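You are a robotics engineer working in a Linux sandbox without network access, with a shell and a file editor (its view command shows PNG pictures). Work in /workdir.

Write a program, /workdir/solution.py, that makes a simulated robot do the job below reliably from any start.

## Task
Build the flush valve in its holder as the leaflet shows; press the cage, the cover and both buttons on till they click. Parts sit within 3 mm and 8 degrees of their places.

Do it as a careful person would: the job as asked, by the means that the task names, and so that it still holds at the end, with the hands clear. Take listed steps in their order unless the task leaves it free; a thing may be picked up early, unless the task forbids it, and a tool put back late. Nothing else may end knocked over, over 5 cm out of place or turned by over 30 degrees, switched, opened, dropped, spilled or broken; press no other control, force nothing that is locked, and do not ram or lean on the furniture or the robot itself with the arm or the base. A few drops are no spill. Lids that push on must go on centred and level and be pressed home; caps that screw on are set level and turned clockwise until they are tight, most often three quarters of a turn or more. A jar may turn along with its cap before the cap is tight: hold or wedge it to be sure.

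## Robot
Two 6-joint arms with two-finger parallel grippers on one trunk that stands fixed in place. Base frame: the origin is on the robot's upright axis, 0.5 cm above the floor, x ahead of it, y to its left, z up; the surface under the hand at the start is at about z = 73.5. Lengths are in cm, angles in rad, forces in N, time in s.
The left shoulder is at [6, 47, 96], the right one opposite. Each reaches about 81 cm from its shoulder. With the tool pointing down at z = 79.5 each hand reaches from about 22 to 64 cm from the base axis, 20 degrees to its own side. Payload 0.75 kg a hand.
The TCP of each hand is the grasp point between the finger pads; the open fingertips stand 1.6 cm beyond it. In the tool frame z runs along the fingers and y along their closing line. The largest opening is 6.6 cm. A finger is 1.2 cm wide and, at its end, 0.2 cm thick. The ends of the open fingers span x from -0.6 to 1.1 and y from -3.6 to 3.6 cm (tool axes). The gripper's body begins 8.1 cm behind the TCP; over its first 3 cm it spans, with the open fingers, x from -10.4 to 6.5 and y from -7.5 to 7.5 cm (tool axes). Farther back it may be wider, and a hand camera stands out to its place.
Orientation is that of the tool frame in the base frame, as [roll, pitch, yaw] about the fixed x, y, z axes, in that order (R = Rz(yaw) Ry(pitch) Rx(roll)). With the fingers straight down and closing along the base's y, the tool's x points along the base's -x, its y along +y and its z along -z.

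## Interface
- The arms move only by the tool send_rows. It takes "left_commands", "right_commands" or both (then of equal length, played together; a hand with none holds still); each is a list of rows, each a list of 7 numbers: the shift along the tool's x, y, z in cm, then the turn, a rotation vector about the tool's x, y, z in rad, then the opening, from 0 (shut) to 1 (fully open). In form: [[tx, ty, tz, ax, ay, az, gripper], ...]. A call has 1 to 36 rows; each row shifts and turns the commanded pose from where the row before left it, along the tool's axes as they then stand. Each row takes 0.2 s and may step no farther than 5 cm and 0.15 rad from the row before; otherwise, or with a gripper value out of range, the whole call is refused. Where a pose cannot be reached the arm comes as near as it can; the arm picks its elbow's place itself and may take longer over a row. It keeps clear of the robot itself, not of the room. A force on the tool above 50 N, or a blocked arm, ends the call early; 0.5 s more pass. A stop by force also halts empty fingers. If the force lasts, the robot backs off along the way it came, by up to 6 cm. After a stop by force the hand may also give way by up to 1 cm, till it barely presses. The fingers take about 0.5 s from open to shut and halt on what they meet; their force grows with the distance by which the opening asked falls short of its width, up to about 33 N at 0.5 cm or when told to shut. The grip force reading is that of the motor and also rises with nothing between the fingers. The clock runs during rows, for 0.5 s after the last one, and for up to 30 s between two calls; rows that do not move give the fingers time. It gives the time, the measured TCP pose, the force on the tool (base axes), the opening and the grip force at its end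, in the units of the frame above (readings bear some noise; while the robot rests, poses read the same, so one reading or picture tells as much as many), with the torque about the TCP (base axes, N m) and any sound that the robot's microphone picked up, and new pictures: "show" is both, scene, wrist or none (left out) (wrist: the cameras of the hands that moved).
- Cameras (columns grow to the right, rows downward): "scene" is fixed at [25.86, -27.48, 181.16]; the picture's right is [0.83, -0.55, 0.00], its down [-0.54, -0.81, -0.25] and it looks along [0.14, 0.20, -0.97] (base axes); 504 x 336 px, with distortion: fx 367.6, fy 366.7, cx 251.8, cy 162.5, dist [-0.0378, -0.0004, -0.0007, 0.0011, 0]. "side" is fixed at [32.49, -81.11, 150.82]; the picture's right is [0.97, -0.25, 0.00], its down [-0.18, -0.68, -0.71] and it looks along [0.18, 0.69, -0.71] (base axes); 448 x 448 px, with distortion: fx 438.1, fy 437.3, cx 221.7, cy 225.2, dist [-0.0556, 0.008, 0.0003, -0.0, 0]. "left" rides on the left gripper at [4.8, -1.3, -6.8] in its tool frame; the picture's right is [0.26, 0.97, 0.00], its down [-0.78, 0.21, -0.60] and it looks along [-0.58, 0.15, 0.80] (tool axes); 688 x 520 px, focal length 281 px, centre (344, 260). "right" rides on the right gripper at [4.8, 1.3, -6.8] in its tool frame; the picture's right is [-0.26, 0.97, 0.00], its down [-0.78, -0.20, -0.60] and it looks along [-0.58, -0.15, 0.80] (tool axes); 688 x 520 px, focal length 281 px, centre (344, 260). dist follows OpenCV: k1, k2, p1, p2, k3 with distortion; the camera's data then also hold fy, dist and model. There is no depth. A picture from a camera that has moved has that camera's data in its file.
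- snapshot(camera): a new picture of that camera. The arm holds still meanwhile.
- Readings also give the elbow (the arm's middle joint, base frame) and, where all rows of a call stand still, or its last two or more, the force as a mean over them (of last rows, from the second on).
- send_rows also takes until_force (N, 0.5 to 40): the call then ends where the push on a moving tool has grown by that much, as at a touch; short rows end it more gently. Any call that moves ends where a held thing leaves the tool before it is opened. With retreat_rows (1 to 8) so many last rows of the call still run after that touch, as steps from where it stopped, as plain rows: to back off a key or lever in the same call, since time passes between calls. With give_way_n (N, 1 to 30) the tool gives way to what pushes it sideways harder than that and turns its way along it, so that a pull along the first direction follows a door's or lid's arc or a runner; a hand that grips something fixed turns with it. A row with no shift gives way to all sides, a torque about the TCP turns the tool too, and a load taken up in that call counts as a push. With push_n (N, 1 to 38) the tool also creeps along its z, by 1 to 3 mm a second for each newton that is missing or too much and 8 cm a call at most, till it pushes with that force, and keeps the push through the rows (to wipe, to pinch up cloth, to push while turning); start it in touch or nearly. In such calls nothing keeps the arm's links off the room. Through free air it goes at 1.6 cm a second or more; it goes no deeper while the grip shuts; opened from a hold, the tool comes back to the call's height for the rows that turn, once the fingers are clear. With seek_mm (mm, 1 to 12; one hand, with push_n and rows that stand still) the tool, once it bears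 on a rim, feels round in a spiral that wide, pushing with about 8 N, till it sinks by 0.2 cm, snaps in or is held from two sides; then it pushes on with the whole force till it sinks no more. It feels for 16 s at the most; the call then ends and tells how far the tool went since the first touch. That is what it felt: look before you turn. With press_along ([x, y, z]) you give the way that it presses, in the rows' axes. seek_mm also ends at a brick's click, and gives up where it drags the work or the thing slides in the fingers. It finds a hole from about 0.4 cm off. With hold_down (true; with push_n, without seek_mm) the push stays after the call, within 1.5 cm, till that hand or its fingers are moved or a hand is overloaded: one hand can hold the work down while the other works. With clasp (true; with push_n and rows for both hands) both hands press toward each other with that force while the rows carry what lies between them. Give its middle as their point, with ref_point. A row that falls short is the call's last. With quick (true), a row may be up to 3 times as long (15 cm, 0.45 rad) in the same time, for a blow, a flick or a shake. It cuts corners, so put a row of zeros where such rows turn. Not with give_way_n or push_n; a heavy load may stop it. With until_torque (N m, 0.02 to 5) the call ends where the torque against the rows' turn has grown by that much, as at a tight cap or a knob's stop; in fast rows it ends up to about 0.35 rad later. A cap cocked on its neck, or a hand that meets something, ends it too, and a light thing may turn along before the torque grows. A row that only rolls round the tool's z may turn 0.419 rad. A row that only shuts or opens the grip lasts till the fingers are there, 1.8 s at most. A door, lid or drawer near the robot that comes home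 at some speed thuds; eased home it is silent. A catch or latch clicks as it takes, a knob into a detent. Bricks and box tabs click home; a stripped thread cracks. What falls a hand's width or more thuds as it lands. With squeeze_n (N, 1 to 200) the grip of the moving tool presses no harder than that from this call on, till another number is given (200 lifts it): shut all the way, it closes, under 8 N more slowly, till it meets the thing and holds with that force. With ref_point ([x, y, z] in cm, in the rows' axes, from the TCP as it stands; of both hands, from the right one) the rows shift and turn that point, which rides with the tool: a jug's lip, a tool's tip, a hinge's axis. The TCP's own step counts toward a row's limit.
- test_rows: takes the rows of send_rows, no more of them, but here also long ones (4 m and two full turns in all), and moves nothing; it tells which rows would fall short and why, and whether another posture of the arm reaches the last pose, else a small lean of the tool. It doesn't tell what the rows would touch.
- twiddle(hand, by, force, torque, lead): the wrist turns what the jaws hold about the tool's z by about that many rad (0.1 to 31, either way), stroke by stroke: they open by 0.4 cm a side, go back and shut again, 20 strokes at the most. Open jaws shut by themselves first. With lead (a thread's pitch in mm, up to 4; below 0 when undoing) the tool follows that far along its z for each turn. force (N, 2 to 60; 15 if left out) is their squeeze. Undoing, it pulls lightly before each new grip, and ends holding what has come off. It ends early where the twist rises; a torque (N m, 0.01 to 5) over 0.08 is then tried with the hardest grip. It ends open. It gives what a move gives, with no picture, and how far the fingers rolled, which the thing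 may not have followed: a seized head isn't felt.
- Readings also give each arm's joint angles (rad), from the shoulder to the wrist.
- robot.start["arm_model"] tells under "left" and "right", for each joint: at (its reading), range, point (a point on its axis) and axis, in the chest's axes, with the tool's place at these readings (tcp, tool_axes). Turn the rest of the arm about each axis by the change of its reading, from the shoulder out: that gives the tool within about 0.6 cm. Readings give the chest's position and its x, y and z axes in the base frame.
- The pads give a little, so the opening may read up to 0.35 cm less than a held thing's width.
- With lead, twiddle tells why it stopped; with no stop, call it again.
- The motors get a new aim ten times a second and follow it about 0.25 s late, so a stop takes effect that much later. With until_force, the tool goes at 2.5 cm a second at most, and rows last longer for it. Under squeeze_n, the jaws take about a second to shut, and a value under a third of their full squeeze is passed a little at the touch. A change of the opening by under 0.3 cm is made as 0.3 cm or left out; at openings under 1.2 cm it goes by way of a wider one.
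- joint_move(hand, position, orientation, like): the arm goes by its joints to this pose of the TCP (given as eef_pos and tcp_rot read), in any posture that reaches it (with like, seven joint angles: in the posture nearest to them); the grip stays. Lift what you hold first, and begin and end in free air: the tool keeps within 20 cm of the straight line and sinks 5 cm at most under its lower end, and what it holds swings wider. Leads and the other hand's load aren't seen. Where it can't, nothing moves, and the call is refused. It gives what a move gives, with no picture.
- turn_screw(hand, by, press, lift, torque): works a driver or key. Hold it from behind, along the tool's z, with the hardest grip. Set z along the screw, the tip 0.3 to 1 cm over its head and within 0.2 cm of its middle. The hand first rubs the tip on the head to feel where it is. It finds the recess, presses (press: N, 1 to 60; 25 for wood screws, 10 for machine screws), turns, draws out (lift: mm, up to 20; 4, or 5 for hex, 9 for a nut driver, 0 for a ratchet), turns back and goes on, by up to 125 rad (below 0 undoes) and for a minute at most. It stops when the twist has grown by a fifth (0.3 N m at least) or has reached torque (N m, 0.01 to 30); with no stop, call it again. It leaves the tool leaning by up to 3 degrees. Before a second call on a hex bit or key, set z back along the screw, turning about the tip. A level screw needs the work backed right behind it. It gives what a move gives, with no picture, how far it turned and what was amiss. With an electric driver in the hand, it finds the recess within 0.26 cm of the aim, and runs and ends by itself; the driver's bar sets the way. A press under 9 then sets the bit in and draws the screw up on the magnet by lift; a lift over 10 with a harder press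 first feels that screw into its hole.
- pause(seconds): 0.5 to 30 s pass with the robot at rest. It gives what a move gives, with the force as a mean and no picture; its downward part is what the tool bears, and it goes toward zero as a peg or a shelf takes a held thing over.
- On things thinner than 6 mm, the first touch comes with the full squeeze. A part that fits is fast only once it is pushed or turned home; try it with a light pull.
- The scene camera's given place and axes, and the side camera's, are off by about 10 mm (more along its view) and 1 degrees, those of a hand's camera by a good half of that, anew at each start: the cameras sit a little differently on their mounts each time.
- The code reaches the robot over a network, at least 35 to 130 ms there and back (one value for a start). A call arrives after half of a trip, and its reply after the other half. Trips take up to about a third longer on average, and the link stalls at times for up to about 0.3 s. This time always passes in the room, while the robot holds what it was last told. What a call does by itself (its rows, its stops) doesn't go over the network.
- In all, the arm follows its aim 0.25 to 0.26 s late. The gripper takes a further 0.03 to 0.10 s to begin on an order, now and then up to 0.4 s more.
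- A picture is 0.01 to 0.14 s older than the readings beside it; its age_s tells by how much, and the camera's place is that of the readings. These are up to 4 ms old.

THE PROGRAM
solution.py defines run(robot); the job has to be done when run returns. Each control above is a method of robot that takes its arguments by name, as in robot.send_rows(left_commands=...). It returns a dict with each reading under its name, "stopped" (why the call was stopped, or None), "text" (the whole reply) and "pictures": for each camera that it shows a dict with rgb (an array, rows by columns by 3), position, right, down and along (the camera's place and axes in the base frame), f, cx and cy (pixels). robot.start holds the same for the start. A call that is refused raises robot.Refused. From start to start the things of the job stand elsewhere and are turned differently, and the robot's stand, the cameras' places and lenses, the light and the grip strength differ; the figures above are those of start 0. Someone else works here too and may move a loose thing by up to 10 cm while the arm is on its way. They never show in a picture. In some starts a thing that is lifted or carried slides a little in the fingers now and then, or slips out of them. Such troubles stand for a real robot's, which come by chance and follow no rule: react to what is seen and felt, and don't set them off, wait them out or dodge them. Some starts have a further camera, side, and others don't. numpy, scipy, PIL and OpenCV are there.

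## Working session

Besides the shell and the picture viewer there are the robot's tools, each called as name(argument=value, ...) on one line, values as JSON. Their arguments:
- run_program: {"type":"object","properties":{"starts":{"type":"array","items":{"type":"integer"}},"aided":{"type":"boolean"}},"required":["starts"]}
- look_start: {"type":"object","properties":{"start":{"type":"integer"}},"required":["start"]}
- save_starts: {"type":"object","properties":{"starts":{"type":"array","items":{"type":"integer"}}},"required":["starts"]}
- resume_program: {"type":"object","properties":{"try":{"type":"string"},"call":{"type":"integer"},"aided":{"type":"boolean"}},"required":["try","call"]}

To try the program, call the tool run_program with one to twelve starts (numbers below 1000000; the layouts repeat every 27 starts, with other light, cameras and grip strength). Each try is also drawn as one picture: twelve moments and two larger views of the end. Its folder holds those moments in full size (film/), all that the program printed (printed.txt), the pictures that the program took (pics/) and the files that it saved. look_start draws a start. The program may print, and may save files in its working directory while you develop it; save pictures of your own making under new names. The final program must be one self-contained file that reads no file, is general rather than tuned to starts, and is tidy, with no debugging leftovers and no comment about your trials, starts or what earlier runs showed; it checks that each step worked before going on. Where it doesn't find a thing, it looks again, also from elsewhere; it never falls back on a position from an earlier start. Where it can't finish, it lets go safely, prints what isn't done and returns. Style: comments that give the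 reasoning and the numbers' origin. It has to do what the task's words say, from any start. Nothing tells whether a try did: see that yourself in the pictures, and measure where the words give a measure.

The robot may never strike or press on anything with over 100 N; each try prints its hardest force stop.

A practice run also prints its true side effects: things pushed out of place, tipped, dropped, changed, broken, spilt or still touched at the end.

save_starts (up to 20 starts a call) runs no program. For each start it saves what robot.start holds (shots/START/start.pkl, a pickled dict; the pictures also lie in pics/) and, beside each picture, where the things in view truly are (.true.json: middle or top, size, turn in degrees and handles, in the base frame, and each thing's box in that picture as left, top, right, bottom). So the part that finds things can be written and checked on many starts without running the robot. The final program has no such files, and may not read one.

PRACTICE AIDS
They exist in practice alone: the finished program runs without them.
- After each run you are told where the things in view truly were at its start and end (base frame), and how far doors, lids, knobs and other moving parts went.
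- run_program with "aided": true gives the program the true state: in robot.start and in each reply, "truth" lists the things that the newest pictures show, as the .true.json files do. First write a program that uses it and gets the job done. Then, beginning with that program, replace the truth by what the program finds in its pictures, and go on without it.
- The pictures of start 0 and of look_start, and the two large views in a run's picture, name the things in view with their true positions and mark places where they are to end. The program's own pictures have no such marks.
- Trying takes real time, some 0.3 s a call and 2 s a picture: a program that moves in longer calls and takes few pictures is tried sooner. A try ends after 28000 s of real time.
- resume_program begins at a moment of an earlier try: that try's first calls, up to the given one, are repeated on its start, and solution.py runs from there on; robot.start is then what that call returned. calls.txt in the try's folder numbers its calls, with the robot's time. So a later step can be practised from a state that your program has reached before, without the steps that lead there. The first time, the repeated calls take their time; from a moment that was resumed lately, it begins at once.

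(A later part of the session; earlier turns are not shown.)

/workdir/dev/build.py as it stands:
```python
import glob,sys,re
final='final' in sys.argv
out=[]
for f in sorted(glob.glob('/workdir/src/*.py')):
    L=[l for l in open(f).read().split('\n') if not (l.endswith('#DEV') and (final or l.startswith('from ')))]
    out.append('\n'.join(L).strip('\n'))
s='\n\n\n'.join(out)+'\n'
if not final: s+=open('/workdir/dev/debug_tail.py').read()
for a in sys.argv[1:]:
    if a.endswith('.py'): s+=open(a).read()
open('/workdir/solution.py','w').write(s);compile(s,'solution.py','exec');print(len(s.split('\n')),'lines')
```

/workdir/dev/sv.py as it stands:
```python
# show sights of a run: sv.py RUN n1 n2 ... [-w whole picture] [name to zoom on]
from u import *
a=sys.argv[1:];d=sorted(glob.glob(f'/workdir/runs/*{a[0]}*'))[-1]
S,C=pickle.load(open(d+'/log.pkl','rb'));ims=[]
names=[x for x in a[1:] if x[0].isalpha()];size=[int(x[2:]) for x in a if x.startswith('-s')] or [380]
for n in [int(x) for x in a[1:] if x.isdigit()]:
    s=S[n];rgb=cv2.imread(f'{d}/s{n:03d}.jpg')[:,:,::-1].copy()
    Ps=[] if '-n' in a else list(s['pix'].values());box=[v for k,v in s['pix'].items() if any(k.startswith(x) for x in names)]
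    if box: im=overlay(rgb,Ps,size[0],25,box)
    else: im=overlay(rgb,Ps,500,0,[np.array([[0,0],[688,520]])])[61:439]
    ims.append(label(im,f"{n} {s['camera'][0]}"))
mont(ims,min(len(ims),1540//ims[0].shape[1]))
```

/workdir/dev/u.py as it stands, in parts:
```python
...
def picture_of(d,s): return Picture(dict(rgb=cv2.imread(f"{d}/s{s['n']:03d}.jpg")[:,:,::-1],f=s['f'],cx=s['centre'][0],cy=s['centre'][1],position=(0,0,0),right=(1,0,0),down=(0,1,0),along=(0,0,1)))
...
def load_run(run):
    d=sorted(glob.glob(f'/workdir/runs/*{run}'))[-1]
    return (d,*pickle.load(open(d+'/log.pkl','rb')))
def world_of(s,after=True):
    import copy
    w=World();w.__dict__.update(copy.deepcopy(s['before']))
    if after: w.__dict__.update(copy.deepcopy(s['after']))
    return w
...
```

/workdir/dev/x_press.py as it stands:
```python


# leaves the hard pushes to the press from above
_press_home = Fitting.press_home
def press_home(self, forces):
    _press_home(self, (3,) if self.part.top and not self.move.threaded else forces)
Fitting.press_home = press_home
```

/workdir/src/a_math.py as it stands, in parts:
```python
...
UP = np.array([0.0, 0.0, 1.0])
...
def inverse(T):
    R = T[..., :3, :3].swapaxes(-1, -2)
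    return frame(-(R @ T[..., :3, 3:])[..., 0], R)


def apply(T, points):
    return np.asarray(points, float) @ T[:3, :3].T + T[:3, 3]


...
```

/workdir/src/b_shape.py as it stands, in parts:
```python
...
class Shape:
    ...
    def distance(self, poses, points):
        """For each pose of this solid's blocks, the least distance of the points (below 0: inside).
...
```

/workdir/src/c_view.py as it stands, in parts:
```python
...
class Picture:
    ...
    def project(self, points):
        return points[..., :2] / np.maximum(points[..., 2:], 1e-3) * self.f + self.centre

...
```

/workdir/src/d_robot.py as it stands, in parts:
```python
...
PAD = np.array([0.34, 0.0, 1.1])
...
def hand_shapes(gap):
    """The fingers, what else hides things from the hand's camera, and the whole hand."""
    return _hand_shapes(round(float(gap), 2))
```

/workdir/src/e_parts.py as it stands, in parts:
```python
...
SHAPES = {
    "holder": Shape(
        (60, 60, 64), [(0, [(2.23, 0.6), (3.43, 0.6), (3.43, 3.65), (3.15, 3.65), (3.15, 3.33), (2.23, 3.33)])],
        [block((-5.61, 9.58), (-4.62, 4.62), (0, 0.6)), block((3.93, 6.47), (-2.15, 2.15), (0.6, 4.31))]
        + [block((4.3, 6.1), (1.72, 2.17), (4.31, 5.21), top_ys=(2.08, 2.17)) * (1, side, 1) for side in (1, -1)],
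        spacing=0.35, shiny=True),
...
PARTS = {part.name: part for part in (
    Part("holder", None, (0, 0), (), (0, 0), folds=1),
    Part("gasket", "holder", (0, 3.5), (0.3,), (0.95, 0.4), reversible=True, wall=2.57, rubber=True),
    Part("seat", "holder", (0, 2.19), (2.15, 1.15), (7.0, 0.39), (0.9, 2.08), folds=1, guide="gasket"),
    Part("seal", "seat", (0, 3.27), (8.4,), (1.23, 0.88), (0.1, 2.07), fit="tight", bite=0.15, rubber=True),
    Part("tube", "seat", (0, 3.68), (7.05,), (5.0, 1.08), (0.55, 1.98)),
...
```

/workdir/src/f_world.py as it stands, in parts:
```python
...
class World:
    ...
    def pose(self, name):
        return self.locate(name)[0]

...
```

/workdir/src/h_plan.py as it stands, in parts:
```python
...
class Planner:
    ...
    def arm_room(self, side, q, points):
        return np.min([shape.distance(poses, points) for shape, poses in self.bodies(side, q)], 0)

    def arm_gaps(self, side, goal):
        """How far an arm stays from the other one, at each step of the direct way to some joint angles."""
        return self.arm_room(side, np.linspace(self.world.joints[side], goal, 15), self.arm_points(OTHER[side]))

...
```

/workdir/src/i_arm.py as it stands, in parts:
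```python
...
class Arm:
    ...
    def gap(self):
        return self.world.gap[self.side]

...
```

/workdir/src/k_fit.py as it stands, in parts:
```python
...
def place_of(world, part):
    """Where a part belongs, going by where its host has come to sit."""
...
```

run_program(starts=[139,120,142,143,144,145,146,147], aided=true)

```text
start 139: the program ran to its end; ended at 811 s after 578 calls; force stops 0; side effects: none; picture: runs/024_start139/film.png
truly, at the start (base frame, cm): tank gasket middle [27.1, 19.8, 75.4], turned -39.0 degrees; valve seat middle [39.3, 16.4, 80.8], turned 123.0 degrees; valve seal middle [51.6, 43.1, 75.5], turned -26.0 degrees; lift tube middle [63.7, 21.6, 78.6], turned 36.0 degrees; green float middle [56.5, 22.4, 75.9], turned 2.0 degrees; blue float middle [33.6, 1.1, 76.3], turned 25.0 degrees; overflow pipe middle [47.9, -25.2, 81.0], turned -63.0 degrees; overflow funnel middle [54.0, -49.7, 76.3], turned 11.0 degrees; valve cage middle [55.6, -18.0, 77.5], turned -80.0 degrees; top cover middle [35.2, -9.2, 76.1], turned 25.0 degrees; big button middle [45.7, -13.3, 75.6], turned -136.0 degrees; small button middle [35.8, -19.5, 75.6], turned 151.0 degrees
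truly, at the end (base frame, cm): tank gasket middle [47.4, -0.9, 78.8], turned 20.0 degrees; valve seat middle [47.4, -2.8, 82.9], turned -91.0 degrees; valve seal middle [47.4, -0.8, 80.9], turned -21.0 degrees; lift tube middle [47.4, -0.8, 84.4], turned 22.0 degrees; green float middle [47.4, -0.8, 83.0], turned 22.0 degrees; blue float middle [47.4, -0.9, 85.3], turned -29.0 degrees; overflow pipe middle [47.9, -25.2, 81.0], turned -63.0 degrees; overflow funnel middle [54.0, -49.7, 76.3], turned 11.0 degrees; valve cage middle [47.4, -0.9, 84.4], turned 132.0 degrees; top cover middle [35.2, -9.2, 76.1], turned 25.0 degrees; big button middle [45.7, -13.3, 75.6], turned -136.0 degrees; small button middle [35.8, -19.5, 75.6], turned 151.0 degrees; valve leaflet middle [81.1, -12.0, 89.3], turned -87.0 degrees
cage: 2.7421017186078043 is not a number from 0 to 1
cage: 2.7448233714336374 is not a number from 0 to 1
cage: 2.7448233714336374 is not a number from 0 to 1
Not fitted: cage, pipe, cover, funnel, big button, small button
578 sim 811.30 real 1952.86 pictures 206

start 120: the program ran to its end; ended at 499 s after 382 calls; force stops 0; side effects: none; picture: runs/024_start120/film.png
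truly, at the start (base frame, cm): tank gasket middle [34.8, 34.9, 73.7], turned -27.0 degrees; valve seat middle [44.6, 16.0, 78.8], turned 11.0 degrees; valve seal middle [64.7, 8.8, 73.8], turned -128.0 degrees; lift tube middle [51.5, 39.7, 76.7], turned -165.0 degrees; green float middle [43.6, -0.4, 74.2], turned 5.0 degrees; blue float middle [48.5, 24.6, 74.6], turned 101.0 degrees; overflow pipe middle [62.2, -13.9, 78.9], turned -104.0 degrees; overflow funnel middle [37.7, -15.0, 74.6], turned -109.0 degrees; valve cage middle [34.1, 6.4, 75.7], turned 59.0 degrees; top cover middle [51.2, -20.5, 74.3], turned -46.0 degrees; big button middle [54.3, -31.7, 73.9], turned -11.0 degrees; small button middle [60.2, -31.1, 73.9], turned 73.0 degrees
truly, at the end (base frame, cm): tank gasket middle [50.9, 8.2, 76.9], turned 25.0 degrees; valve seat middle [51.0, 6.4, 80.8], turned -86.0 degrees; valve seal middle [50.9, 8.2, 78.9], turned -155.0 degrees; lift tube middle [50.9, 8.3, 82.2], turned 112.0 degrees; green float middle [50.9, 8.2, 80.8], turned 8.0 degrees; blue float middle [50.9, 8.2, 83.0], turned 35.0 degrees; overflow pipe middle [51.1, 3.5, 85.0], turned -16.0 degrees; overflow funnel middle [37.7, -15.0, 74.6], turned -109.0 degrees; valve cage middle [50.9, 8.3, 82.1], turned 49.0 degrees; top cover middle [51.2, -20.5, 74.3], turned -46.0 degrees; big button middle [54.3, -31.7, 73.9], turned -11.0 degrees; small button middle [60.2, -31.1, 73.9], turned 73.0 degrees
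green float: it isn't between the fingers
pipe: 3.4342832620224657 is not a number from 0 to 1
pipe: 3.4342832620224657 is not a number from 0 to 1
pipe: 3.4342832620224657 is not a number from 0 to 1
pipe: 3.4342832620224657 is not a number from 0 to 1
pipe: 3.4342832620224657 is not a number from 0 to 1
pipe: 3.4342832620224657 is not a number from 0 to 1
pipe: 3.4342832620224657 is not a number from 0 to 1
pipe: 3.4342832620224657 is not a number from 0 to 1
pipe: 3.4342832620224657 is not a number from 0 to 1
pipe: 3.4342832620224657 is not a number from 0 to 1
Not fitted: pipe, cover, funnel, big button, small button
382 sim 499.00 real 832.44 pictures 149

start 142: the program ran to its end; ended at 929 s after 644 calls; force stops 0; side effects: none; picture: runs/024_start142/film.png
truly, at the start (base frame, cm): tank gasket middle [27.8, 3.5, 74.2], turned 164.0 degrees; valve seat middle [47.8, 27.7, 79.6], turned 72.0 degrees; valve seal middle [42.5, -13.9, 74.3], turned -110.0 degrees; lift tube middle [37.2, 41.6, 77.4], turned -145.0 degrees; green float middle [66.9, 28.4, 74.7], turned -149.0 degrees; blue float middle [37.3, 9.9, 75.1], turned -1.0 degrees; overflow pipe middle [49.4, -11.8, 79.8], turned -54.0 degrees; overflow funnel middle [54.5, -41.4, 75.1], turned 122.0 degrees; valve cage middle [57.8, -10.2, 76.3], turned 116.0 degrees; top cover middle [31.4, -28.0, 74.9], turned -37.0 degrees; big button middle [38.8, -1.1, 74.4], turned -130.0 degrees; small button middle [48.5, -17.0, 74.4], turned 5.0 degrees
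truly, at the end (base frame, cm): tank gasket middle [48.3, 2.4, 77.6], turned -92.0 degrees; valve seat middle [48.3, 0.3, 81.8], turned -88.0 degrees; valve seal middle [48.3, 2.3, 79.7], turned 6.0 degrees; lift tube middle [48.3, 2.3, 83.4], turned -117.0 degrees; green float middle [48.2, 2.2, 81.9], turned 171.0 degrees; blue float middle [48.2, 2.3, 84.3], turned 57.0 degrees; overflow pipe middle [48.4, -2.9, 84.7], turned 29.0 degrees; overflow funnel middle [48.3, -2.8, 91.0], turned 144.0 degrees; valve cage middle [48.3, 2.3, 83.2], turned -132.0 degrees; top cover middle [48.3, 0.2, 88.3], turned -88.0 degrees; big button middle [48.3, 3.3, 89.5], turned -89.0 degrees; small button middle [48.3, 1.0, 89.5], turned 91.0 degrees
cage: 2.772061165223656 is not a number from 0 to 1
The valve is built.
644 sim 928.60 real 1608.12 pictures 234

start 143: the program ran to its end; ended at 1472 s after 1080 calls; force stops 0; side effects: none; picture: runs/024_start143/film.png
truly, at the start (base frame, cm): tank gasket middle [30.6, -2.2, 75.1], turned 46.0 degrees; valve seat middle [42.3, 3.5, 80.2], turned -93.0 degrees; valve seal middle [43.5, 29.1, 75.2], turned 126.0 degrees; lift tube middle [50.1, 26.2, 78.1], turned 167.0 degrees; green float middle [56.9, 20.2, 75.6], turned 12.0 degrees; blue float middle [70.4, 34.0, 76.0], turned 29.0 degrees; overflow pipe middle [46.6, -27.9, 80.4], turned -117.0 degrees; overflow funnel middle [63.8, -5.2, 76.0], turned 139.0 degrees; valve cage middle [58.2, -16.0, 77.1], turned 125.0 degrees; top cover middle [63.5, -38.7, 75.7], turned -73.0 degrees; big button middle [43.4, -15.0, 75.3], turned 46.0 degrees; small button middle [39.2, -8.0, 75.3], turned -40.0 degrees
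truly, at the end (base frame, cm): tank gasket middle [49.8, 1.4, 78.3], turned -180.0 degrees; valve seat middle [49.9, -0.5, 82.2], turned -87.0 degrees; lift tube middle [49.8, 1.4, 83.7], turned 94.0 degrees; green float middle [49.8, 1.3, 82.3], turned -28.0 degrees; blue float middle [49.8, 1.4, 84.5], turned 4.0 degrees; overflow pipe middle [50.1, -3.4, 84.9], turned -143.0 degrees; overflow funnel middle [50.0, -3.3, 90.8], turned 177.0 degrees; valve cage middle [49.8, 1.4, 83.5], turned -132.0 degrees; top cover middle [49.9, -0.6, 88.3], turned -87.0 degrees; big button middle [49.8, 2.3, 89.3], turned -87.0 degrees; small button middle [49.9, 0.2, 89.3], turned -87.0 degrees
gasket: it doesn't go in
seal: it has turned too far in the fingers
tube: it doesn't show clearly
pipe: 3.4500919465843607 is not a number from 0 to 1
pipe: 3.449683793781229 is not a number from 0 to 1
The valve is built.
1080 sim 1471.80 real 2552.28 pictures 377

start 144: the program ran to its end; ended at 1064 s after 723 calls; force stops 0; side effects: none; picture: runs/024_start144/film.png
truly, at the start (base frame, cm): tank gasket middle [33.7, 2.5, 73.5], turned -141.0 degrees; valve seat middle [39.9, 18.3, 78.7], turned 88.0 degrees; valve seal middle [61.4, 11.0, 73.6], turned -33.0 degrees; lift tube middle [54.1, 32.5, 76.6], turned -2.0 degrees; green float middle [64.7, 41.3, 74.0], turned -57.0 degrees; blue float middle [63.2, 25.0, 74.4], turned 10.0 degrees; overflow pipe middle [51.6, -22.9, 78.9], turned -92.0 degrees; overflow funnel middle [27.2, -12.1, 74.4], turned 110.0 degrees; valve cage middle [53.0, -14.3, 75.5], turned 35.0 degrees; top cover middle [45.0, -14.3, 74.1], turned -83.0 degrees; big button middle [43.6, 7.6, 73.7], turned -15.0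 degrees; small button middle [62.5, -11.2, 73.7], turned -115.0 degrees
truly, at the end (base frame, cm): tank gasket middle [52.9, 3.5, 76.8], turned 151.0 degrees; valve seat middle [52.9, 1.5, 80.9], turned -89.0 degrees; valve seal middle [52.9, 3.4, 78.9], turned -77.0 degrees; lift tube middle [52.9, 3.5, 82.4], turned -168.0 degrees; green float middle [52.9, 3.5, 80.9], turned -117.0 degrees; blue float middle [52.9, 3.5, 83.2], turned -21.0 degrees; overflow pipe middle [53.0, -1.6, 83.7], turned -114.0 degrees; overflow funnel middle [53.0, -1.5, 89.8], turned 55.0 degrees; valve cage middle [52.9, 3.4, 82.2], turned -135.0 degrees; top cover middle [53.0, 1.4, 87.2], turned -89.0 degrees; big button middle [52.9, 4.4, 88.3], turned -89.0 degrees; small button middle [52.9, 2.2, 88.3], turned 90.0 degrees
cage: 2.6987963553306242 is not a number from 0 to 1
pipe: 3.5979496541774907 is not a number from 0 to 1
The valve is built.
723 sim 1063.60 real 2049.17 pictures 266

start 145: the program ran to its end; ended at 994 s after 700 calls; force stops 0; side effects: none; picture: runs/024_start145/film.png
truly, at the start (base frame, cm): tank gasket middle [53.1, 18.0, 74.8], turned -178.0 degrees; valve seat middle [34.2, 15.4, 80.3], turned -152.0 degrees; valve seal middle [63.0, 36.0, 74.9], turned -24.0 degrees; lift tube middle [49.6, 28.7, 78.1], turned 56.0 degrees; green float middle [36.1, 5.4, 75.3], turned 43.0 degrees; blue float middle [40.4, 26.9, 75.7], turned 168.0 degrees; overflow pipe middle [45.0, -24.7, 80.5], turned -119.0 degrees; overflow funnel middle [58.9, 0.7, 75.7], turned -168.0 degrees; valve cage middle [62.6, -12.7, 76.9], turned 158.0 degrees; top cover middle [53.3, -27.4, 75.4], turned -90.0 degrees; big button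 middle [47.8, -12.9, 75.0], turned -34.0 degrees; small button middle [53.9, -13.6, 75.0], turned -74.0 degrees
truly, at the end (base frame, cm): tank gasket middle [47.8, 1.7, 78.2], turned 119.0 degrees; valve seat middle [47.9, -0.3, 82.5], turned -87.0 degrees; valve seal middle [47.9, 1.7, 80.4], turned -29.0 degrees; lift tube middle [47.9, 1.7, 84.1], turned -88.0 degrees; green float middle [47.9, 1.6, 82.5], turned -29.0 degrees; blue float middle [47.9, 1.6, 85.0], turned 43.0 degrees; overflow pipe middle [48.1, -3.6, 85.5], turned -14.0 degrees; overflow funnel middle [48.1, -3.6, 91.9], turned 164.0 degrees; valve cage middle [47.8, 1.7, 84.0], turned -132.0 degrees; top cover middle [48.0, -0.5, 89.1], turned -86.0 degrees; big button middle [47.8, 2.7, 90.3], turned -87.0 degrees; small button middle [47.9, 0.4, 90.3], turned 95.0 degrees
cage: 2.835484120170485 is not a number from 0 to 1
pipe: 3.7802303667681803 is not a number from 0 to 1
The valve is built.
700 sim 993.50 real 2017.89 pictures 254

start 146: the program ran to its end; ended at 1083 s after 745 calls; force stops 0; side effects: none; picture: runs/024_start146/film.png
truly, at the start (base frame, cm): tank gasket middle [35.0, 3.4, 73.6], turned 116.0 degrees; valve seat middle [57.1, 27.5, 78.9], turned 19.0 degrees; valve seal middle [66.8, 10.7, 73.7], turned 119.0 degrees; lift tube middle [45.7, 29.1, 76.7], turned 147.0 degrees; green float middle [59.7, 41.5, 74.1], turned 62.0 degrees; blue float middle [43.8, 39.3, 74.5], turned 100.0 degrees; overflow pipe middle [57.7, -12.4, 79.1], turned -102.0 degrees; overflow funnel middle [53.6, -6.2, 74.5], turned 2.0 degrees; valve cage middle [44.4, -10.2, 75.7], turned 74.0 degrees; top cover middle [48.4, -20.4, 74.3],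 turned -6.0 degrees; big button middle [58.9, -17.5, 73.8], turned 74.0 degrees; small button middle [67.9, -34.8, 73.8], turned 62.0 degrees
truly, at the end (base frame, cm): tank gasket middle [49.0, 10.2, 76.9], turned 121.0 degrees; valve seat middle [49.1, 8.3, 81.0], turned -86.0 degrees; valve seal middle [49.0, 10.2, 79.0], turned 101.0 degrees; lift tube middle [49.0, 10.1, 82.4], turned 68.0 degrees; green float middle [49.1, 10.1, 81.0], turned -22.0 degrees; blue float middle [49.0, 10.1, 83.3], turned -81.0 degrees; overflow pipe middle [49.3, 5.2, 83.8], turned -96.0 degrees; overflow funnel middle [49.3, 5.3, 89.9], turned -45.0 degrees; valve cage middle [49.0, 10.2, 82.3], turned 49.0 degrees; top cover middle [49.2, 8.2, 87.2], turned -86.0 degrees; big button middle [48.9, 11.1, 88.4], turned -86.0 degrees; small button middle [49.1, 8.9, 88.4], turned -86.0 degrees
seal: the left arm fell short (stopped in row 3 (left hand): the held thing left the tool; the commanded pose is now the measured one)
cage: 2.687143861772874 is not a number from 0 to 1
The valve is built.
745 sim 1083.20 real 2114.29 pictures 277

start 147: the program ran to its end; ended at 573 s after 423 calls; force stops 0; side effects: none; picture: runs/024_start147/film.png
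truly, at the start (base frame, cm): tank gasket middle [34.8, 34.9, 73.7], turned -27.0 degrees; valve seat middle [44.6, 16.0, 78.8], turned 11.0 degrees; valve seal middle [64.7, 8.8, 73.8], turned -128.0 degrees; lift tube middle [51.5, 39.7, 76.7], turned -165.0 degrees; green float middle [43.6, -0.4, 74.2], turned 5.0 degrees; blue float middle [48.5, 24.6, 74.6], turned 101.0 degrees; overflow pipe middle [62.2, -13.9, 78.9], turned -104.0 degrees; overflow funnel middle [37.7, -15.0, 74.6], turned -109.0 degrees; valve cage middle [34.1, 6.4, 75.7], turned 59.0 degrees; top cover middle [51.2, -20.5, 74.3], turned -46.0 degrees; big button middle [54.3, -31.7, 73.9], turned -11.0 degrees; small button middle [60.2, -31.1, 73.9], turned 73.0 degrees
truly, at the end (base frame, cm): tank gasket middle [50.9, 8.3, 76.9], turned 57.0 degrees; valve seat middle [51.1, 6.5, 80.8], turned -86.0 degrees; valve seal middle [50.9, 8.2, 78.9], turned -156.0 degrees; lift tube middle [50.9, 8.3, 82.2], turned 35.0 degrees; green float middle [50.9, 8.2, 80.8], turned -17.0 degrees; blue float middle [50.9, 8.2, 83.0], turned 65.0 degrees; overflow pipe middle [51.2, 3.4, 84.9], turned -8.0 degrees; overflow funnel middle [37.7, -15.0, 74.6], turned -109.0 degrees; valve cage middle [50.9, 8.3, 82.1], turned 51.0 degrees; top cover middle [51.2, -20.5, 74.3], turned -46.0 degrees; big button middle [54.3, -31.7, 73.9], turned -11.0 degrees; small button middle [60.2, -31.1, 73.9], turned 73.0 degrees
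cage: 2.580109584581201 is not a number from 0 to 1
pipe: 3.4391809061311394 is not a number from 0 to 1
pipe: 3.4391809061311394 is not a number from 0 to 1
pipe: 3.4391809061311394 is not a number from 0 to 1
pipe: 3.4391809061311394 is not a number from 0 to 1
pipe: 3.4391809061311394 is not a number from 0 to 1
pipe: 3.4391809061311394 is not a number from 0 to 1
pipe: 3.4391809061311394 is not a number from 0 to 1
pipe: 3.4391809061311394 is not a number from 0 to 1
pipe: 3.4391809061311394 is not a number from 0 to 1
pipe: 3.4391809061311394 is not a number from 0 to 1
Not fitted: pipe, cover, funnel, big button, small button
423 sim 572.50 real 1076.60 pictures 159
```

```bash
cd /workdir && grep -n "part.top\[" src/*.py; sed -i 's/arm.opening = 2 \* part.top\[1\] \* world.scale \/ WIDEST/arm.opening = 2 * part.from_above.half_widths[self.move.grip] * world.scale \/ WIDEST/' src/k_fit.py && grep -n "arm.opening" src/k_fit.py; python3 dev/build.py dev/x_press.py && python3 -c "import solution"; n=$(grep "plan press cover" runs/024_start142/log.txt | head -1 | cut -d' ' -f1); grep -h "plan press" runs/024*/log.txt | grep -v "cage\|pipe"; W=130 dev/lg 024_start143 16 150 'settle|#' | head -70
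```

```text
src/k_fit.py:222:        arm.opening = 2 * part.top[1] * world.scale / WIDEST
222:        arm.opening = 2 * part.from_above.half_widths[self.move.grip] * world.scale / WIDEST
2423 lines
527 plan press big button 0 40.00 [0.8 0.9]
609 plan press small button 0 45.00 [0.9 3.6]
835 plan press cover 0 40.00 [0.6 1.1]
931 plan press big button 0 40.00 [1. 1.2]
1023 plan press small button 0 45.00 [1. 14.6]
491 plan press cover 0 40.00 [0.6 1.3]
582 plan press big button 0 35.00 [0.9 1.8]
658 plan press small button 0 45.00 [1. inf]
486 plan press cover 0 40.00 [0.5 0.6]
592 plan press big button 0 35.00 [0.8 0.9]
666 plan press small button 0 45.00 [0.8 3. ]
497 plan press cover 0 40.00 [0.6 2.9]
600 plan press big button 0 15.00 [0.9 4. ]
713 plan press small button 0 45.00 [0.9 inf]
16 == gasket
16 plan gasket left tilt 20 stops 0 costs 0.00 1.42
28 gap 0.69 expected 0.75 18.00
30 refit in hand 0.75 5.94
30 in hand change [2.9 3.9 -0.7 0.1 -1.2 1.3] 0.69
30 travel room 1.20 2.33 1.20
34 error [-2.9 4.1 22.4 -0.1 0.6 0. ] [-7.5 2.5 23.2 -0.2 0.9 0. ]
35 sink 0 [-1.9 0. 10.6 -0. 0.3 0. ] [-4.1, 4.3, 2.1] 0.69
36 in hand change [1.5 0.6 -0.1 -0. 0.1 0.7] 0.69
37 error [-1.9 0. 10.6 -0. 0.3 0. ] [-2.2 0.3 10.6 0. 0.2 -0. ]
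42 sink 0 [2.5 -2.2 0.8 -0.3 -0.3 -0. ] [-3.8, 2.4, 3.1] 0.69
44 in hand change [1.8 0.4 -0.6 -0.8 -0.2 0.5] 0.69
45 error [2.6 -2.2 0.7 -0.6 -0.4 -0. ] [1.7 -1.8 0.8 -1.5 -0.9 -0. ]
48 in hand change [1.2 0.2 0. -1.2 -0.2 0.4] 0.69
49 error [1.8 -1.7 0.2 -0.3 -0.1 -0. ] [1.6 -1.9 0.7 -1.7 -0.7 -0. ]
53 choose [7.5 7.3 7.5]
53 placed [6.9 7.6] [1.3 -3.6 1.2 -2.8 -0.8 -0. ]
53 plan gasket right tilt 30 stops 0 costs 1.88 1.61
66 gap 0.69 expected 0.75 10.10
67 in hand change [-1.3 2.2 1.3 1.2 -0.8 1.2] 0.69
70 error [0.1 -1.1 2.4 -1.9 -1.4 -0. ] [0.8 -2.4 3.2 -1.6 -1.3 -0. ]
72 error [0.8 -2.4 3.2 -1.6 -1.3 -0. ] [0.7 -2.3 3.2 -1.6 -1.3 -0. ]
74 sink 0 [-0.8 1.6 3.8 0.6 0.2 -0. ] [1.9, 1.1, 1.1] 0.69
75 sink 4 [-0.4 0.2 1. 0.2 -0. 0. ] [-3.9, -4.5, 4.4] 0.69
77 in hand change [-0.3 1.1 0.1 1.4 -0.9 0.3] 0.73
78 error [-1. 1.6 1.9 0.4 0. -0. ] [-0.9 1.9 2.9 1.9 -0.6 0. ]
80 sink 0 [1.4 1.6 11.3 0.2 -0. 0. ] [-5.6, -7.5, 0.8] 0.73
82 error [1.4 1.6 11.3 0.2 -0. 0. ] [1.6 1.1 11.6 0.2 -0.3 0. ]
87 sink 0 [-0.3 -0.3 1.3 0.2 0.1 -0. ] [-3.4, -5.0, 2.8] 0.73
90 error [-0.5 0.2 1.3 0.5 0.1 -0. ] [-1.5 0.3 2.3 0.4 -0.2 0. ]
91 sink 0 [-1.3 1. 1.7 0.4 0.2 -0. ] [0.9, 1.5, 7.3] 0.73
92 sink 4 [-1.2 1. 1.6 0.3 0.6 -0. ] [-3.4, -1.6, 5.9] 0.69
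93 sink 8 [-0.9 0.8 1.6 0.2 0.4 -0. ] [-1.8, -1.8, 8.8] 0.69
94 sink 12 [0.7 1.4 0.4 -0. -0.1 -0. ] [-1.8, -2.0, 12.8] 0.73
97 in hand change [0.2 -0.2 1.9 0.4 -1.2 -0.2] 0.73
98 error [0.9 1. -1.4 0. 0.5 -0. ] [1. 0.7 1.8 0.6 -0.4 0. ]
99 sink 0 [1. 1. 1.2 0.2 0. -0. ] [-7.1, -6.5, 2.3] 0.73
103 error [1. 1.3 1. -0.1 -0.1 -0. ] [1.2 1. 1.8 0.7 -0.7 0. ]
104 sink 0 [1.5 1.5 1.6 0.2 -0.1 0. ] [-7.1, -7.1, 2.3] 0.73
105 sink 4 [1.8 1.6 1. 0.2 0.3 -0. ] [0.9, 0.0, 10.3] 0.73
109 error [1.2 1.9 1.2 0.3 -0.3 0. ] [1.3 1.7 1.9 1.4 -1. 0. ]
110 sink 0 [1.6 1.6 1.7 0.4 0.1 -0. ] [-7.2, -6.8, 2.0] 0.73
111 sink 4 [1.8 1.7 1.2 -0. 0. 0. ] [-4.0, -5.7, 6.1] 0.73
114 in hand change [-0.2 0.5 0.1 0.6 -1.3 0.2] 0.73
115 error [1.6 1.8 1. 0.4 0.2 -0. ] [1.5 1.6 2.1 1.1 -1. 0. ]
119 choose [8.3 8. 8. ]
119 placed [8. 8.4] [4.4 2.4 2.1 2.1 -3.4 0.1]
119 plan gasket left tilt 20 stops 0 costs 1.81 1.64
127 gap 0.73 expected 0.75 16.50
128 refit in hand 0.57 6.02
128 in hand change [5.7 2.8 -0.5 -0.2 -2.8 -0.1] 0.73
131 error [10. 5.4 2. 2.3 -6.2 0.1] [7.8 5.5 2.9 2.4 -6. 0.1]
133 error [7.8 5.5 2.9 2.4 -6. 0.1] [7.7 5.5 2.9 2.4 -6.1 0.1]
138 sink 0 [4. -4.7 2.7 -0.1 -0.7 -0. ] [6.5, -6.5, 2.5] 0.69
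139 sink 1 [2.4 -5.1 2.8 -0.1 -0.5 -0. ] [-0.8, 0.4, 4.0] 0.69
140 sink 4 [2.6 -5. 2.7 -0.1 -0.5 -0. ] [-5.9, 6.0, 7.9] 0.69
142 in hand change [1.3 -0. -0.7 0.2 0. 0.4] 0.69
143 error [3.4 -4.8 2.8 -0.1 -0.6 -0. ] [2.3 -4.3 2.7 0.2 -0.8 0. ]
145 sink 0 [-0.1 -2.5 11.3 -0.1 0.4 0. ] [-4.3, 3.1, 0.4] 0.69
147 error [-0.1 -2.5 11.3 -0.1 0.4 0. ] [-0.3 -2.4 11.6 -0.1 0.5 0. ]
```

```bash
cd /workdir && W=130 dev/lg 024_start143 150 420 'settle|#|sink|in hand' | head -60; W=100 dev/lg 024_start143 16 135 | grep '#' | awk '{printf "%s %s%s | ",$1,$2,$3}'; grep -h "gap .* expected" runs/02[2-4]*/log.txt | awk '$5<0.9 {printf "%s/%s ",$3,$6}'
```

```text
158 error [2.4 -1.8 3. -0.4 -0.9 -0. ] [1.2 -1.7 3. -0.1 -1. -0. ]
162 error [0.3 -0.4 12. -0.1 -0.1 -0. ] [0.2 -0.3 12.4 0.1 -0.3 0. ]
170 error [1. 0.4 5.4 0. -0.2 0. ] [0.4 0.5 5.9 0.1 -0.3 0. ]
179 error [0.6 0.4 5.4 -0.1 -0.2 -0. ] [-0.1 0.3 5.9 0.1 -0.3 0. ]
182 error [-0.6 1.9 12.8 0.3 0.1 -0. ] [-0.7 2. 12.7 0.3 0.2 -0. ]
188 error [-2.6 -2.3 2.9 0.2 0.4 -0. ] [-2.8 -1.8 2.7 0.4 0.4 -0. ]
192 error [-0.2 -0.9 10.7 -0. -0.2 -0. ] [-0.6 -0.6 10.7 -0.2 -0.5 -0. ]
199 error [1. -0.9 5.1 0.6 0. -0. ] [0.7 -0.9 5.2 0.7 0.2 -0. ]
211 error [2.3 -2.5 2.7 0.1 -0.2 0. ] [1.4 -2.3 2.7 0.3 -0.2 0. ]
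215 error [-2.9 -3.3 4.1 -0.5 0.6 0. ] [-3.1 -3.2 4.4 -0.6 0.6 0. ]
224 error [1.7 -1.5 2.8 -0.1 -0.4 -0. ] [0.9 -1.6 2.9 -0. -0.3 -0. ]
237 error [2.9 -1.5 2.5 0.1 -0.2 0. ] [2.6 -1.6 2.9 0.2 -0.3 0. ]
241 error [-2.4 -0.2 8.6 -0.2 0.6 0. ] [-2.5 -0.1 8.5 -0.2 0.8 0. ]
249 error [0.6 0.7 5.7 0.3 0. -0. ] [0.7 0.6 5.9 0.4 -0.6 0. ]
262 error [3.9 2. 5.3 0.6 -0.9 0. ] [3.4 1.9 5.6 0.7 -1. 0. ]
265 error [1.1 1.1 10.9 0.3 -0.4 0. ] [1.1 1.3 10.5 0.3 -0.3 0. ]
271 error [2.9 1.6 5.1 0.2 -0.7 0. ] [2.7 1.4 5.7 0.4 -0.9 0. ]
271 SETBACK gasket it doesn't go in
273 travel room 1.09 1.09 4.00
280 plan gasket left tilt 20 stops 0 costs 0.00 1.43
286 gap 0.69 expected 0.76 16.40
289 travel room 1.17 3.16 1.17
292 error [-4.2 -3.4 35.1 -0.4 0.9 0. ] [-2.7 -2.8 35.7 -0. 0.6 0. ]
297 error [1.3 2.1 8.7 0.4 -0.3 0. ] [0.8 1.9 8.8 0. -0.5 0. ]
304 error [-0.7 1.5 -0.1 0.1 0.3 -0. ] [-0.4 1.4 -0.4 0.2 0.4 -0. ]
308 error [-1. 1.4 -0.1 0.1 0.3 -0. ] [-1. 1.1 -0.2 0.1 0.1 -0. ]
312 placed [6.7 7.3] [0.3 0.7 0. 0.2 -0.8 0. ]
312 == seat
312 plan seat left tilt 35 stops 0 costs 0.00 0.00
315 moved True [0. -0. 0. -0. -0. 0.]
317 plan seat left tilt 35 stops 0 costs 0.00 0.00
319 moved True [0. -0. 0. 0. -0. 0.]
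321 plan seat left tilt 35 stops 0 costs 0.00 0.00
323 moved True [0. -0. 0. 0. -0. 0.]
325 plan seat left tilt 35 stops 0 costs 0.00 0.00
334 gap 0.59 expected 0.74 21.20
336 travel room 1.20 1.20 1.68
340 error [1.2 -0.1 46.6 0.4 -0.1 0.1] [-0.9 0.1 46. 0.1 -0.4 0.1]
344 error [0.1 -1.8 28.3 -0.3 0.1 -0. ] [-0.3 -1.7 28.2 -0.4 0.4 0.1]
353 error [-0.2 -1.5 10.4 -0.3 0. -0.1] [-0.9 -1.1 10.4 -0.2 0.1 -0.2]
355 error [-0.7 -2.1 10.4 -0.2 0.1 -0.2] [-0.8 -2.1 10.4 -0.3 0.2 -0.3]
363 error [-0.5 0.3 4.2 0. -0. 0.1] [-0.3 0.6 4.4 0.4 -0.5 0.4]
369 error [0.7 0.8 0.2 0.3 -0.1 0. ] [-0. 0.9 0.5 0.1 0.2 -0.4]
373 placed [7.5 8.1] [0.2 0.9 0.6 0.2 0.1 -0.4]
373 == seal
373 plan seal left tilt 45 stops 0 costs 1.87 4.80
375 found [('seal', 1.26)] missing set() 0.25
385 gap 1.65 expected 1.66 8.20
391 error [ 1.9 1.3 104.5 0.8 -1.2 0. ] [ 2.3 3.3 104.2 1. -0.7 0. ]
395 error [0.6 1.6 85.9 -0.1 0. 0. ] [0.9 2.2 85.3 -0.3 -0.4 -0. ]
406 error [-0. -1.6 74.5 -0.2 -1.3 -0. ] [0.1 1.2 75.6 12.8 -1.8 0.2]
415 error [-0.7 -1.1 70.9 12.5 -1.3 0.1] [-0.2 1.8 74.4 33.6 -2. 0.6]
415 SETBACK seal it has turned too far in the fingers
419 choose [8.5 5.8 5.6 3.6 2.5 1.9 2.3 2.5 2.9 3.4 3.4 3.3 3.1 2.8 2.6 2.7 3.1 4.2 4. 4.2 4.2 4.3]
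419 placed [7.8 8.5] [0.3 0.2 74.8 31.1 -3.8 1. ]
419 plan seal left tilt 80 stops 0 costs 1.62 3.67
16 #9r | 16 #10l | 16 #11r | 16 #12l | 16 #13r | 16 #14l | 16 #15r | 16 #16l | 16 #17r | 16 #18l | 16 #19r | 16 #20l | 16 #21r | 16 #22l | 16 #23r | 16 #24l | 16 #25r | 16 #26l | 16 #27r | 16 #28l | 16 #29r | 19 #30l | 23 #31l | 30 #32l | 33 #33l | 34 #34r | 36 #35l | 37 #36r | 44 #37l | 45 #38r | 48 #39l | 49 #40r | 52 #41l | 53 #42r | 56 #43r | 61 #44r | 67 #45r | 69 #46r | 70 #47l | 71 #48r | 72 #49l | 77 #50r | 78 #51l | 81 #52r | 82 #53l | 89 #54r | 90 #55l | 97 #56r | 98 #57l | 102 #58r | 103 #59l | 108 #60r | 109 #61l | 114 #62r | 115 #63l | 118 #64l | 119 #65r | 122 #66l | 125 #67l | 128 #68l | 130 #69l | 131 #70r | 132 #71l | 133 #72r | 0.74/24.30 0.70/33.30 0.72/25.50 0.61/33.80 0.69/20.70 0.69/29.10 0.72/22.20 0.65/29.10 0.64/23.40 0.64/29.80 0.71/24.40 0.65/32.90 0.65/32.90 0.68/24.80 0.68/33.60 0.74/14.90 0.70/26.90 0.66/23.00 0.61/32.60 0.65/26.00 0.62/32.90 0.75/8.00 0.70/26.40 0.65/24.40 0.65/32.70 0.67/20.80 0.60/25.00 0.66/22.50 0.62/29.80 0.76/16.90 0.67/23.80 0.68/24.80 0.65/32.00 0.67/25.60 0.62/33.20 0.65/23.60 0.65/31.00 0.70/25.30 0.68/32.70 0.68/26.20 0.65/33.10 0.73/25.50 0.70/24.50 0.53/31.10 0.63/33.30 0.67/22.00 0.60/25.10 0.70/24.90 0.68/32.60 0.69/18.40 0.75/10.20 0.72/21.80 0.69/18.00 0.69/10.10 0.73/16.50 0.69/16.40 0.59/21.20 0.70/19.60 0.65/27.30 0.74/24.10 0.68/32.80 0.67/26.20 0.69/8.50 0.63/32.90 0.63/32.90 0.68/17.70 0.60/27.30 
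```

```bash
cd /workdir && python3 dev/sv.py 024_start143 39 40 41 42 62 63 64 65 73 74 77 78 gasket -s300; cat > /tmp/t.py <<'E'
from u import *
from k_fit import place_of,misfit
d,S,C=load_run('024_start143')
for n in (38,40,42,51,55,63,65,70,74,78,82):
    s=S[n];w=world_of(s);t=s['truth']['tank gasket']
    print(n,s['call'],((w.pose('gasket')-place_of(w,PARTS['gasket']))[:3,3]*10).round(1),((np.array(t['centre'])-(49.8,1.4,78.3))*10).round(),t.get('tilt'),t['size'],s['truth']['valve seat']['centre'])
E
dev/py /tmp/t.py
```

```text
38 45 [-1.  -2.3  0.7] [-1. -1.  1.] 2 [5.5, 5.5, 0.9] [42.3, 3.5, 80.2]
40 49 [-1.  -2.2  0.6] [-1. -1.  1.] 2 [5.5, 5.5, 0.9] [42.3, 3.5, 80.2]
42 53 [-2.6 -2.8  1.1] [-3. -2.  1.] 3 [5.5, 5.5, 0.9] [42.3, 3.5, 80.2]
51 78 [1.3 1.7 2.9] [1. 3. 2.] 2 [5.5, 5.5, 0.9] [42.3, 3.5, 80.2]
55 90 [-0.4  1.4  2.3] [0. 2. 1.] 2 [5.5, 5.5, 0.9] [42.3, 3.5, 80.2]
63 115 [ 2.1 -0.7  2.1] [2. 0. 1.] 2 [5.5, 5.5, 0.9] [42.3, 3.5, 80.2]
65 119 [ 3.7 -2.6  2.3] [ 4. -2.  2.] 4 [5.5, 5.5, 0.9] [42.3, 3.5, 80.2]
70 131 [ 8.  -5.1  2.9] [ 8. -4.  3.] 6 [5.5, 5.5, 0.9] [42.3, 3.5, 80.2]
74 143 [-3.  -3.9  2.7] [-3. -3.  3.] 1 [5.5, 5.5, 0.9] [42.3, 3.5, 80.2]
78 158 [-1.1 -1.8  3. ] [-1. -1.  4.] 1 [5.5, 5.5, 0.9] [42.3, 3.5, 80.2]
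82 170 [ 0.6 -0.2  5.9] [1. 0. 6.] 0 [5.5, 5.5, 0.9] [42.3, 3.5, 80.2]
```

View /tmp/a.png

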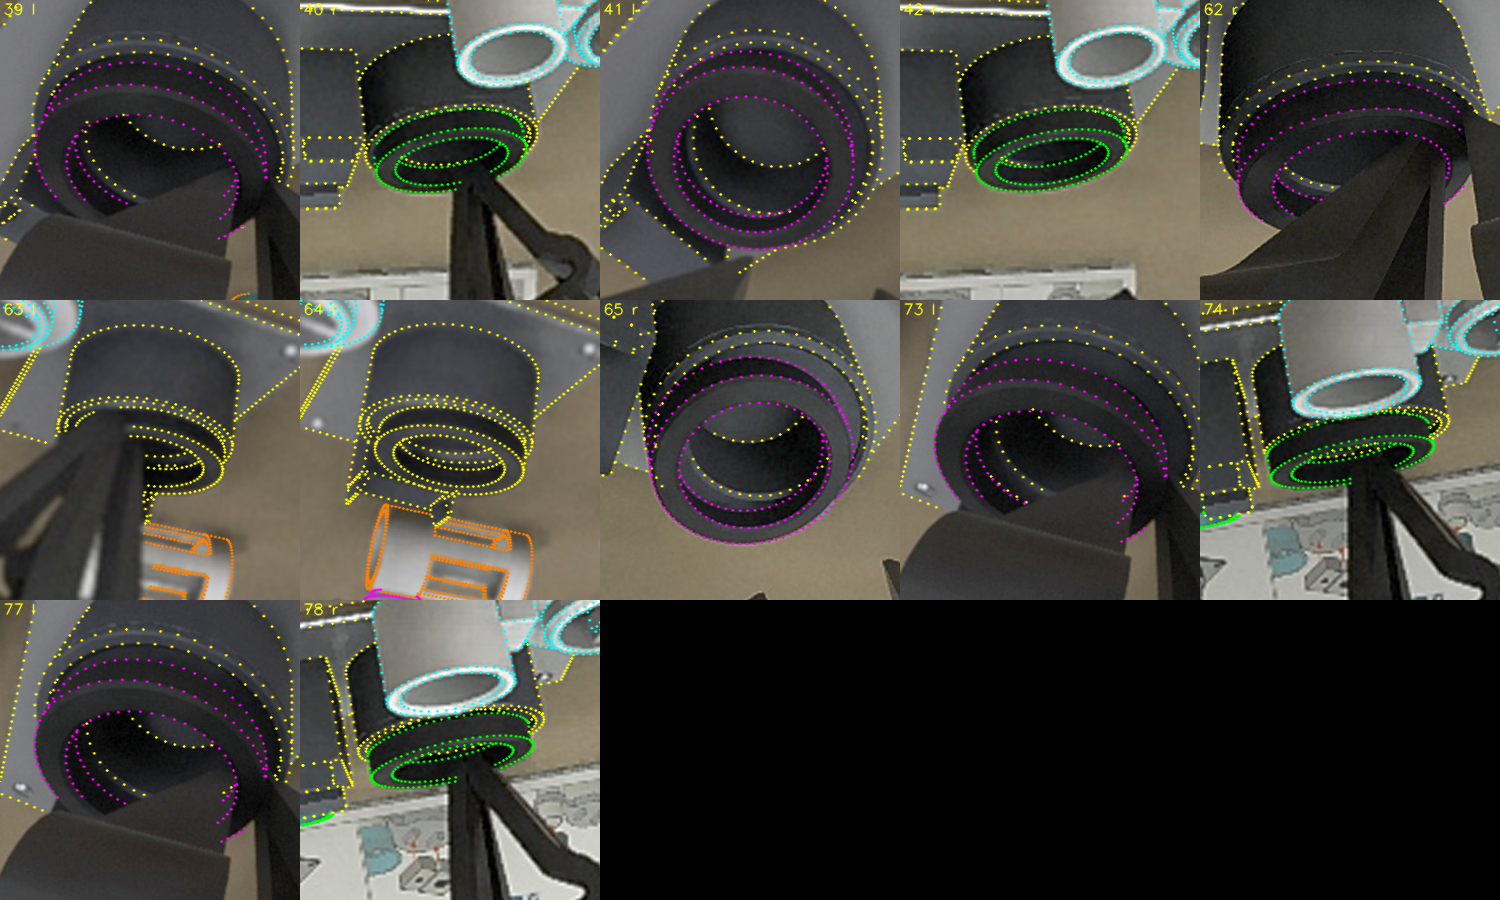

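```bash
cd /workdir && W=130 dev/lg 024_start143 162 179 '#|in hand'; W=130 dev/lg 024_start143 37 44 '#|in hand'; cat > /tmp/t.py <<'E'
from u import *
from k_fit import place_of,misfit
d,S,C=load_run('024_start143')
for n in (38,40,51,55,63,70,74,78,82,84):
    s=S[n];w=world_of(s);side=w.parent['gasket'];hand=hand_shapes(w.gap[side])
    T=w.pose(side)
    print(n,side,{k:round(float(hand[2].distance(T[None],apply(w.pose(k),SHAPES[k].skin*w.scale))[0]),2) for k in ('seat','holder')},'tip over foot',(apply(inverse(w.value['gasket']),hand[0].corners)[:,2].min()).round(2),'pad in holder',apply(inverse(w.pose('holder'))@T,PAD).round(2),'rod top in tool',apply(inverse(T)@w.pose('seat'),11.67*w.scale*UP).round(1),'gasket in holder',(inverse(w.pose('holder'))@w.pose('gasket'))[:3,3].round(2))
E
dev/py /tmp/t.py
```

```text
162 error [0.3 -0.4 12. -0.1 -0.1 -0. ] [0.2 -0.3 12.4 0.1 -0.3 0. ]
165 settle 3 [0.5 -0.4 0.5] [-0.1 -0.5 -0.1] drift [-0.3 -0.1 0.9 0.3 -0.2 -0. ]
166 sink 0 [1. 0.5 5.2 -0. -0.2 -0. ] [1.0, 0.5, 13.7] 0.69
167 sink 4 [1.1 0.6 5.1 0.1 -0.3 0. ] [0.7, -0.6, 12.0] 0.69
170 error [1. 0.4 5.4 0. -0.2 0. ] [0.4 0.5 5.9 0.1 -0.3 0. ]
171 sink 6 [0.9 0.9 5.3 0. 0.2 -0. ] [-0.4, -0.2, 15.0] 0.69
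172 sink 10 [0.9 0.8 5.4 0.2 -0.1 0. ] [6.3, -4.5, 11.3] 0.69
173 sink 14 [0.8 0.6 5.2 0.5 -0.4 0. ] [8.0, -6.7, 13.2] 0.69
174 sink 17 [0.7 0.6 5. 0.2 -0.3 0. ] [-4.7, 5.0, 22.0] 0.69
175 sink 21 [0.9 0.6 4.8 0.3 -0.1 0. ] [-4.2, 6.6, 24.7] 0.69
176 sink 22 [1. 0.8 4.8 0.3 -0.4 0. ] [2.5, -0.8, 30.9] 0.69
179 error [0.6 0.4 5.4 -0.1 -0.2 -0. ] [-0.1 0.3 5.9 0.1 -0.3 0. ]
37 error [-1.9 0. 10.6 -0. 0.3 0. ] [-2.2 0.3 10.6 0. 0.2 -0. ]
41 settle 3 [0.2 -0.8 3.3] [0.1 -0.3 0. ] drift [-0.3 0.1 0.3 0.1 0. 0.1]
42 sink 0 [2.5 -2.2 0.8 -0.3 -0.3 -0. ] [-3.8, 2.4, 3.1] 0.69
38 left {'seat': 1.54, 'holder': 0.53} tip over foot 0.43 pad in holder [-1.32  1.38  4.39] rod top in tool [ 5.2 -4.9 -7.7] gasket in holder [ 0.22 -0.11  3.37]
40 left {'seat': 1.45, 'holder': 0.5} tip over foot 0.43 pad in holder [-1.34  1.36  4.38] rod top in tool [ 5.2 -4.8 -7.8] gasket in holder [ 0.22 -0.12  3.36]
51 right {'seat': 2.11, 'holder': 0.29} tip over foot 0.04 pad in holder [-1.75 -1.67  4.27] rod top in tool [-1.6  6.  -5.5] gasket in holder [-0.16  0.14  3.59]
55 right {'seat': 2.08, 'holder': 0.24} tip over foot -0.04 pad in holder [-1.68 -1.79  4.18] rod top in tool [-1.6  6.1 -5.4] gasket in holder [-0.15 -0.03  3.53]
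63 right {'seat': 2.12, 'holder': 0.21} tip over foot -0.33 pad in holder [-1.53 -1.56  3.86] rod top in tool [-1.4  6.8 -5.3] gasket in holder [0.09 0.2  3.51]
70 left {'seat': 0.36, 'holder': 0.3} tip over foot 0.14 pad in holder [-0.35  2.66  4.43] rod top in tool [ 3.9 -7.7 -8.1] gasket in holder [0.57 0.76 3.59]
74 left {'seat': 1.05, 'holder': 0.57} tip over foot 0.19 pad in holder [-0.61  1.58  4.39] rod top in tool [ 4.5 -6.8 -7.3] gasket in holder [ 0.37 -0.32  3.57]
78 left {'seat': 0.98, 'holder': 0.59} tip over foot 0.17 pad in holder [-0.8   1.79  4.39] rod top in tool [ 4.3 -7.2 -7.2] gasket in holder [ 0.17 -0.12  3.6 ]
82 left {'seat': 1.18, 'holder': 0.75} tip over foot 0.15 pad in holder [-0.96  1.96  4.67] rod top in tool [ 4.5 -7.4 -6.9] gasket in holder [0.02 0.06 3.89]
84 left {'seat': 1.23, 'holder': 0.74} tip over foot 0.15 pad in holder [-0.98  1.94  4.67] rod top in tool [ 4.4 -7.4 -6.8] gasket in holder [-0.02  0.02  3.89]
```

```bash
cd /workdir && cat > /tmp/t.py <<'E'
from u import *
d,S,C=load_run('024_start143')
ims=[]
for n in (82,81):
    s=S[n];w=world_of(s);p=picture_of(d,s);im=(255*(p.rgb/255)**.6).astype(np.uint8).copy()
    if n==82:
        P=apply(inverse(w.pose(s['camera']))@w.pose('left'),hand_shapes(w.gap['left'])[2].corners)
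        for q in p.project(P): cv2.circle(im,tuple(q.astype(int)),2,(255,255,0),-1)
    ims.append(im[::-1,::-1])
    T=w.pose('left');pl=Planner(w)
    print(pl.arm_gaps('left',w.joints['left'])[0],{k:round(float(pl.arm_room('left',w.joints['left'][None],apply(w.pose(k),SHAPES[k].skin*w.scale))[0]),1) for k in w.things})
cv2.imwrite('/tmp/a.png',np.hstack(ims)[:,:,::-1])
print([ (c[0],c[3]['time_s']) for c in C if c[0] in (166,176)])
E
dev/py /tmp/t.py; ls runs/024_start143/film | head -20
```

```text
7.4962273 {'holder': 0.8, 'gasket': 0.3, 'seat': 1.3, 'seal': 19.9, 'tube': 13.8, 'green float': 7.5, 'blue float': 20.6, 'cage': 14.2, 'pipe': 13.8, 'cover': 24.7, 'funnel': 8.4, 'big button': 10.1, 'small button': 8.7}
7.454651 {'holder': 0.8, 'gasket': 0.3, 'seat': 1.3, 'seal': 19.9, 'tube': 13.8, 'green float': 7.5, 'blue float': 20.6, 'cage': 14.2, 'pipe': 13.8, 'cover': 24.7, 'funnel': 8.4, 'big button': 10.1, 'small button': 8.7}
[(166, 216.7), (176, 229.8)]
00_0s.png
01_74s.png
02_110s.png
03_170s.png
04_237s.png
05_370s.png
06_509s.png
07_739s.png
08_864s.png
09_1064s.png
10_1250s.png
11_1472s.png
```

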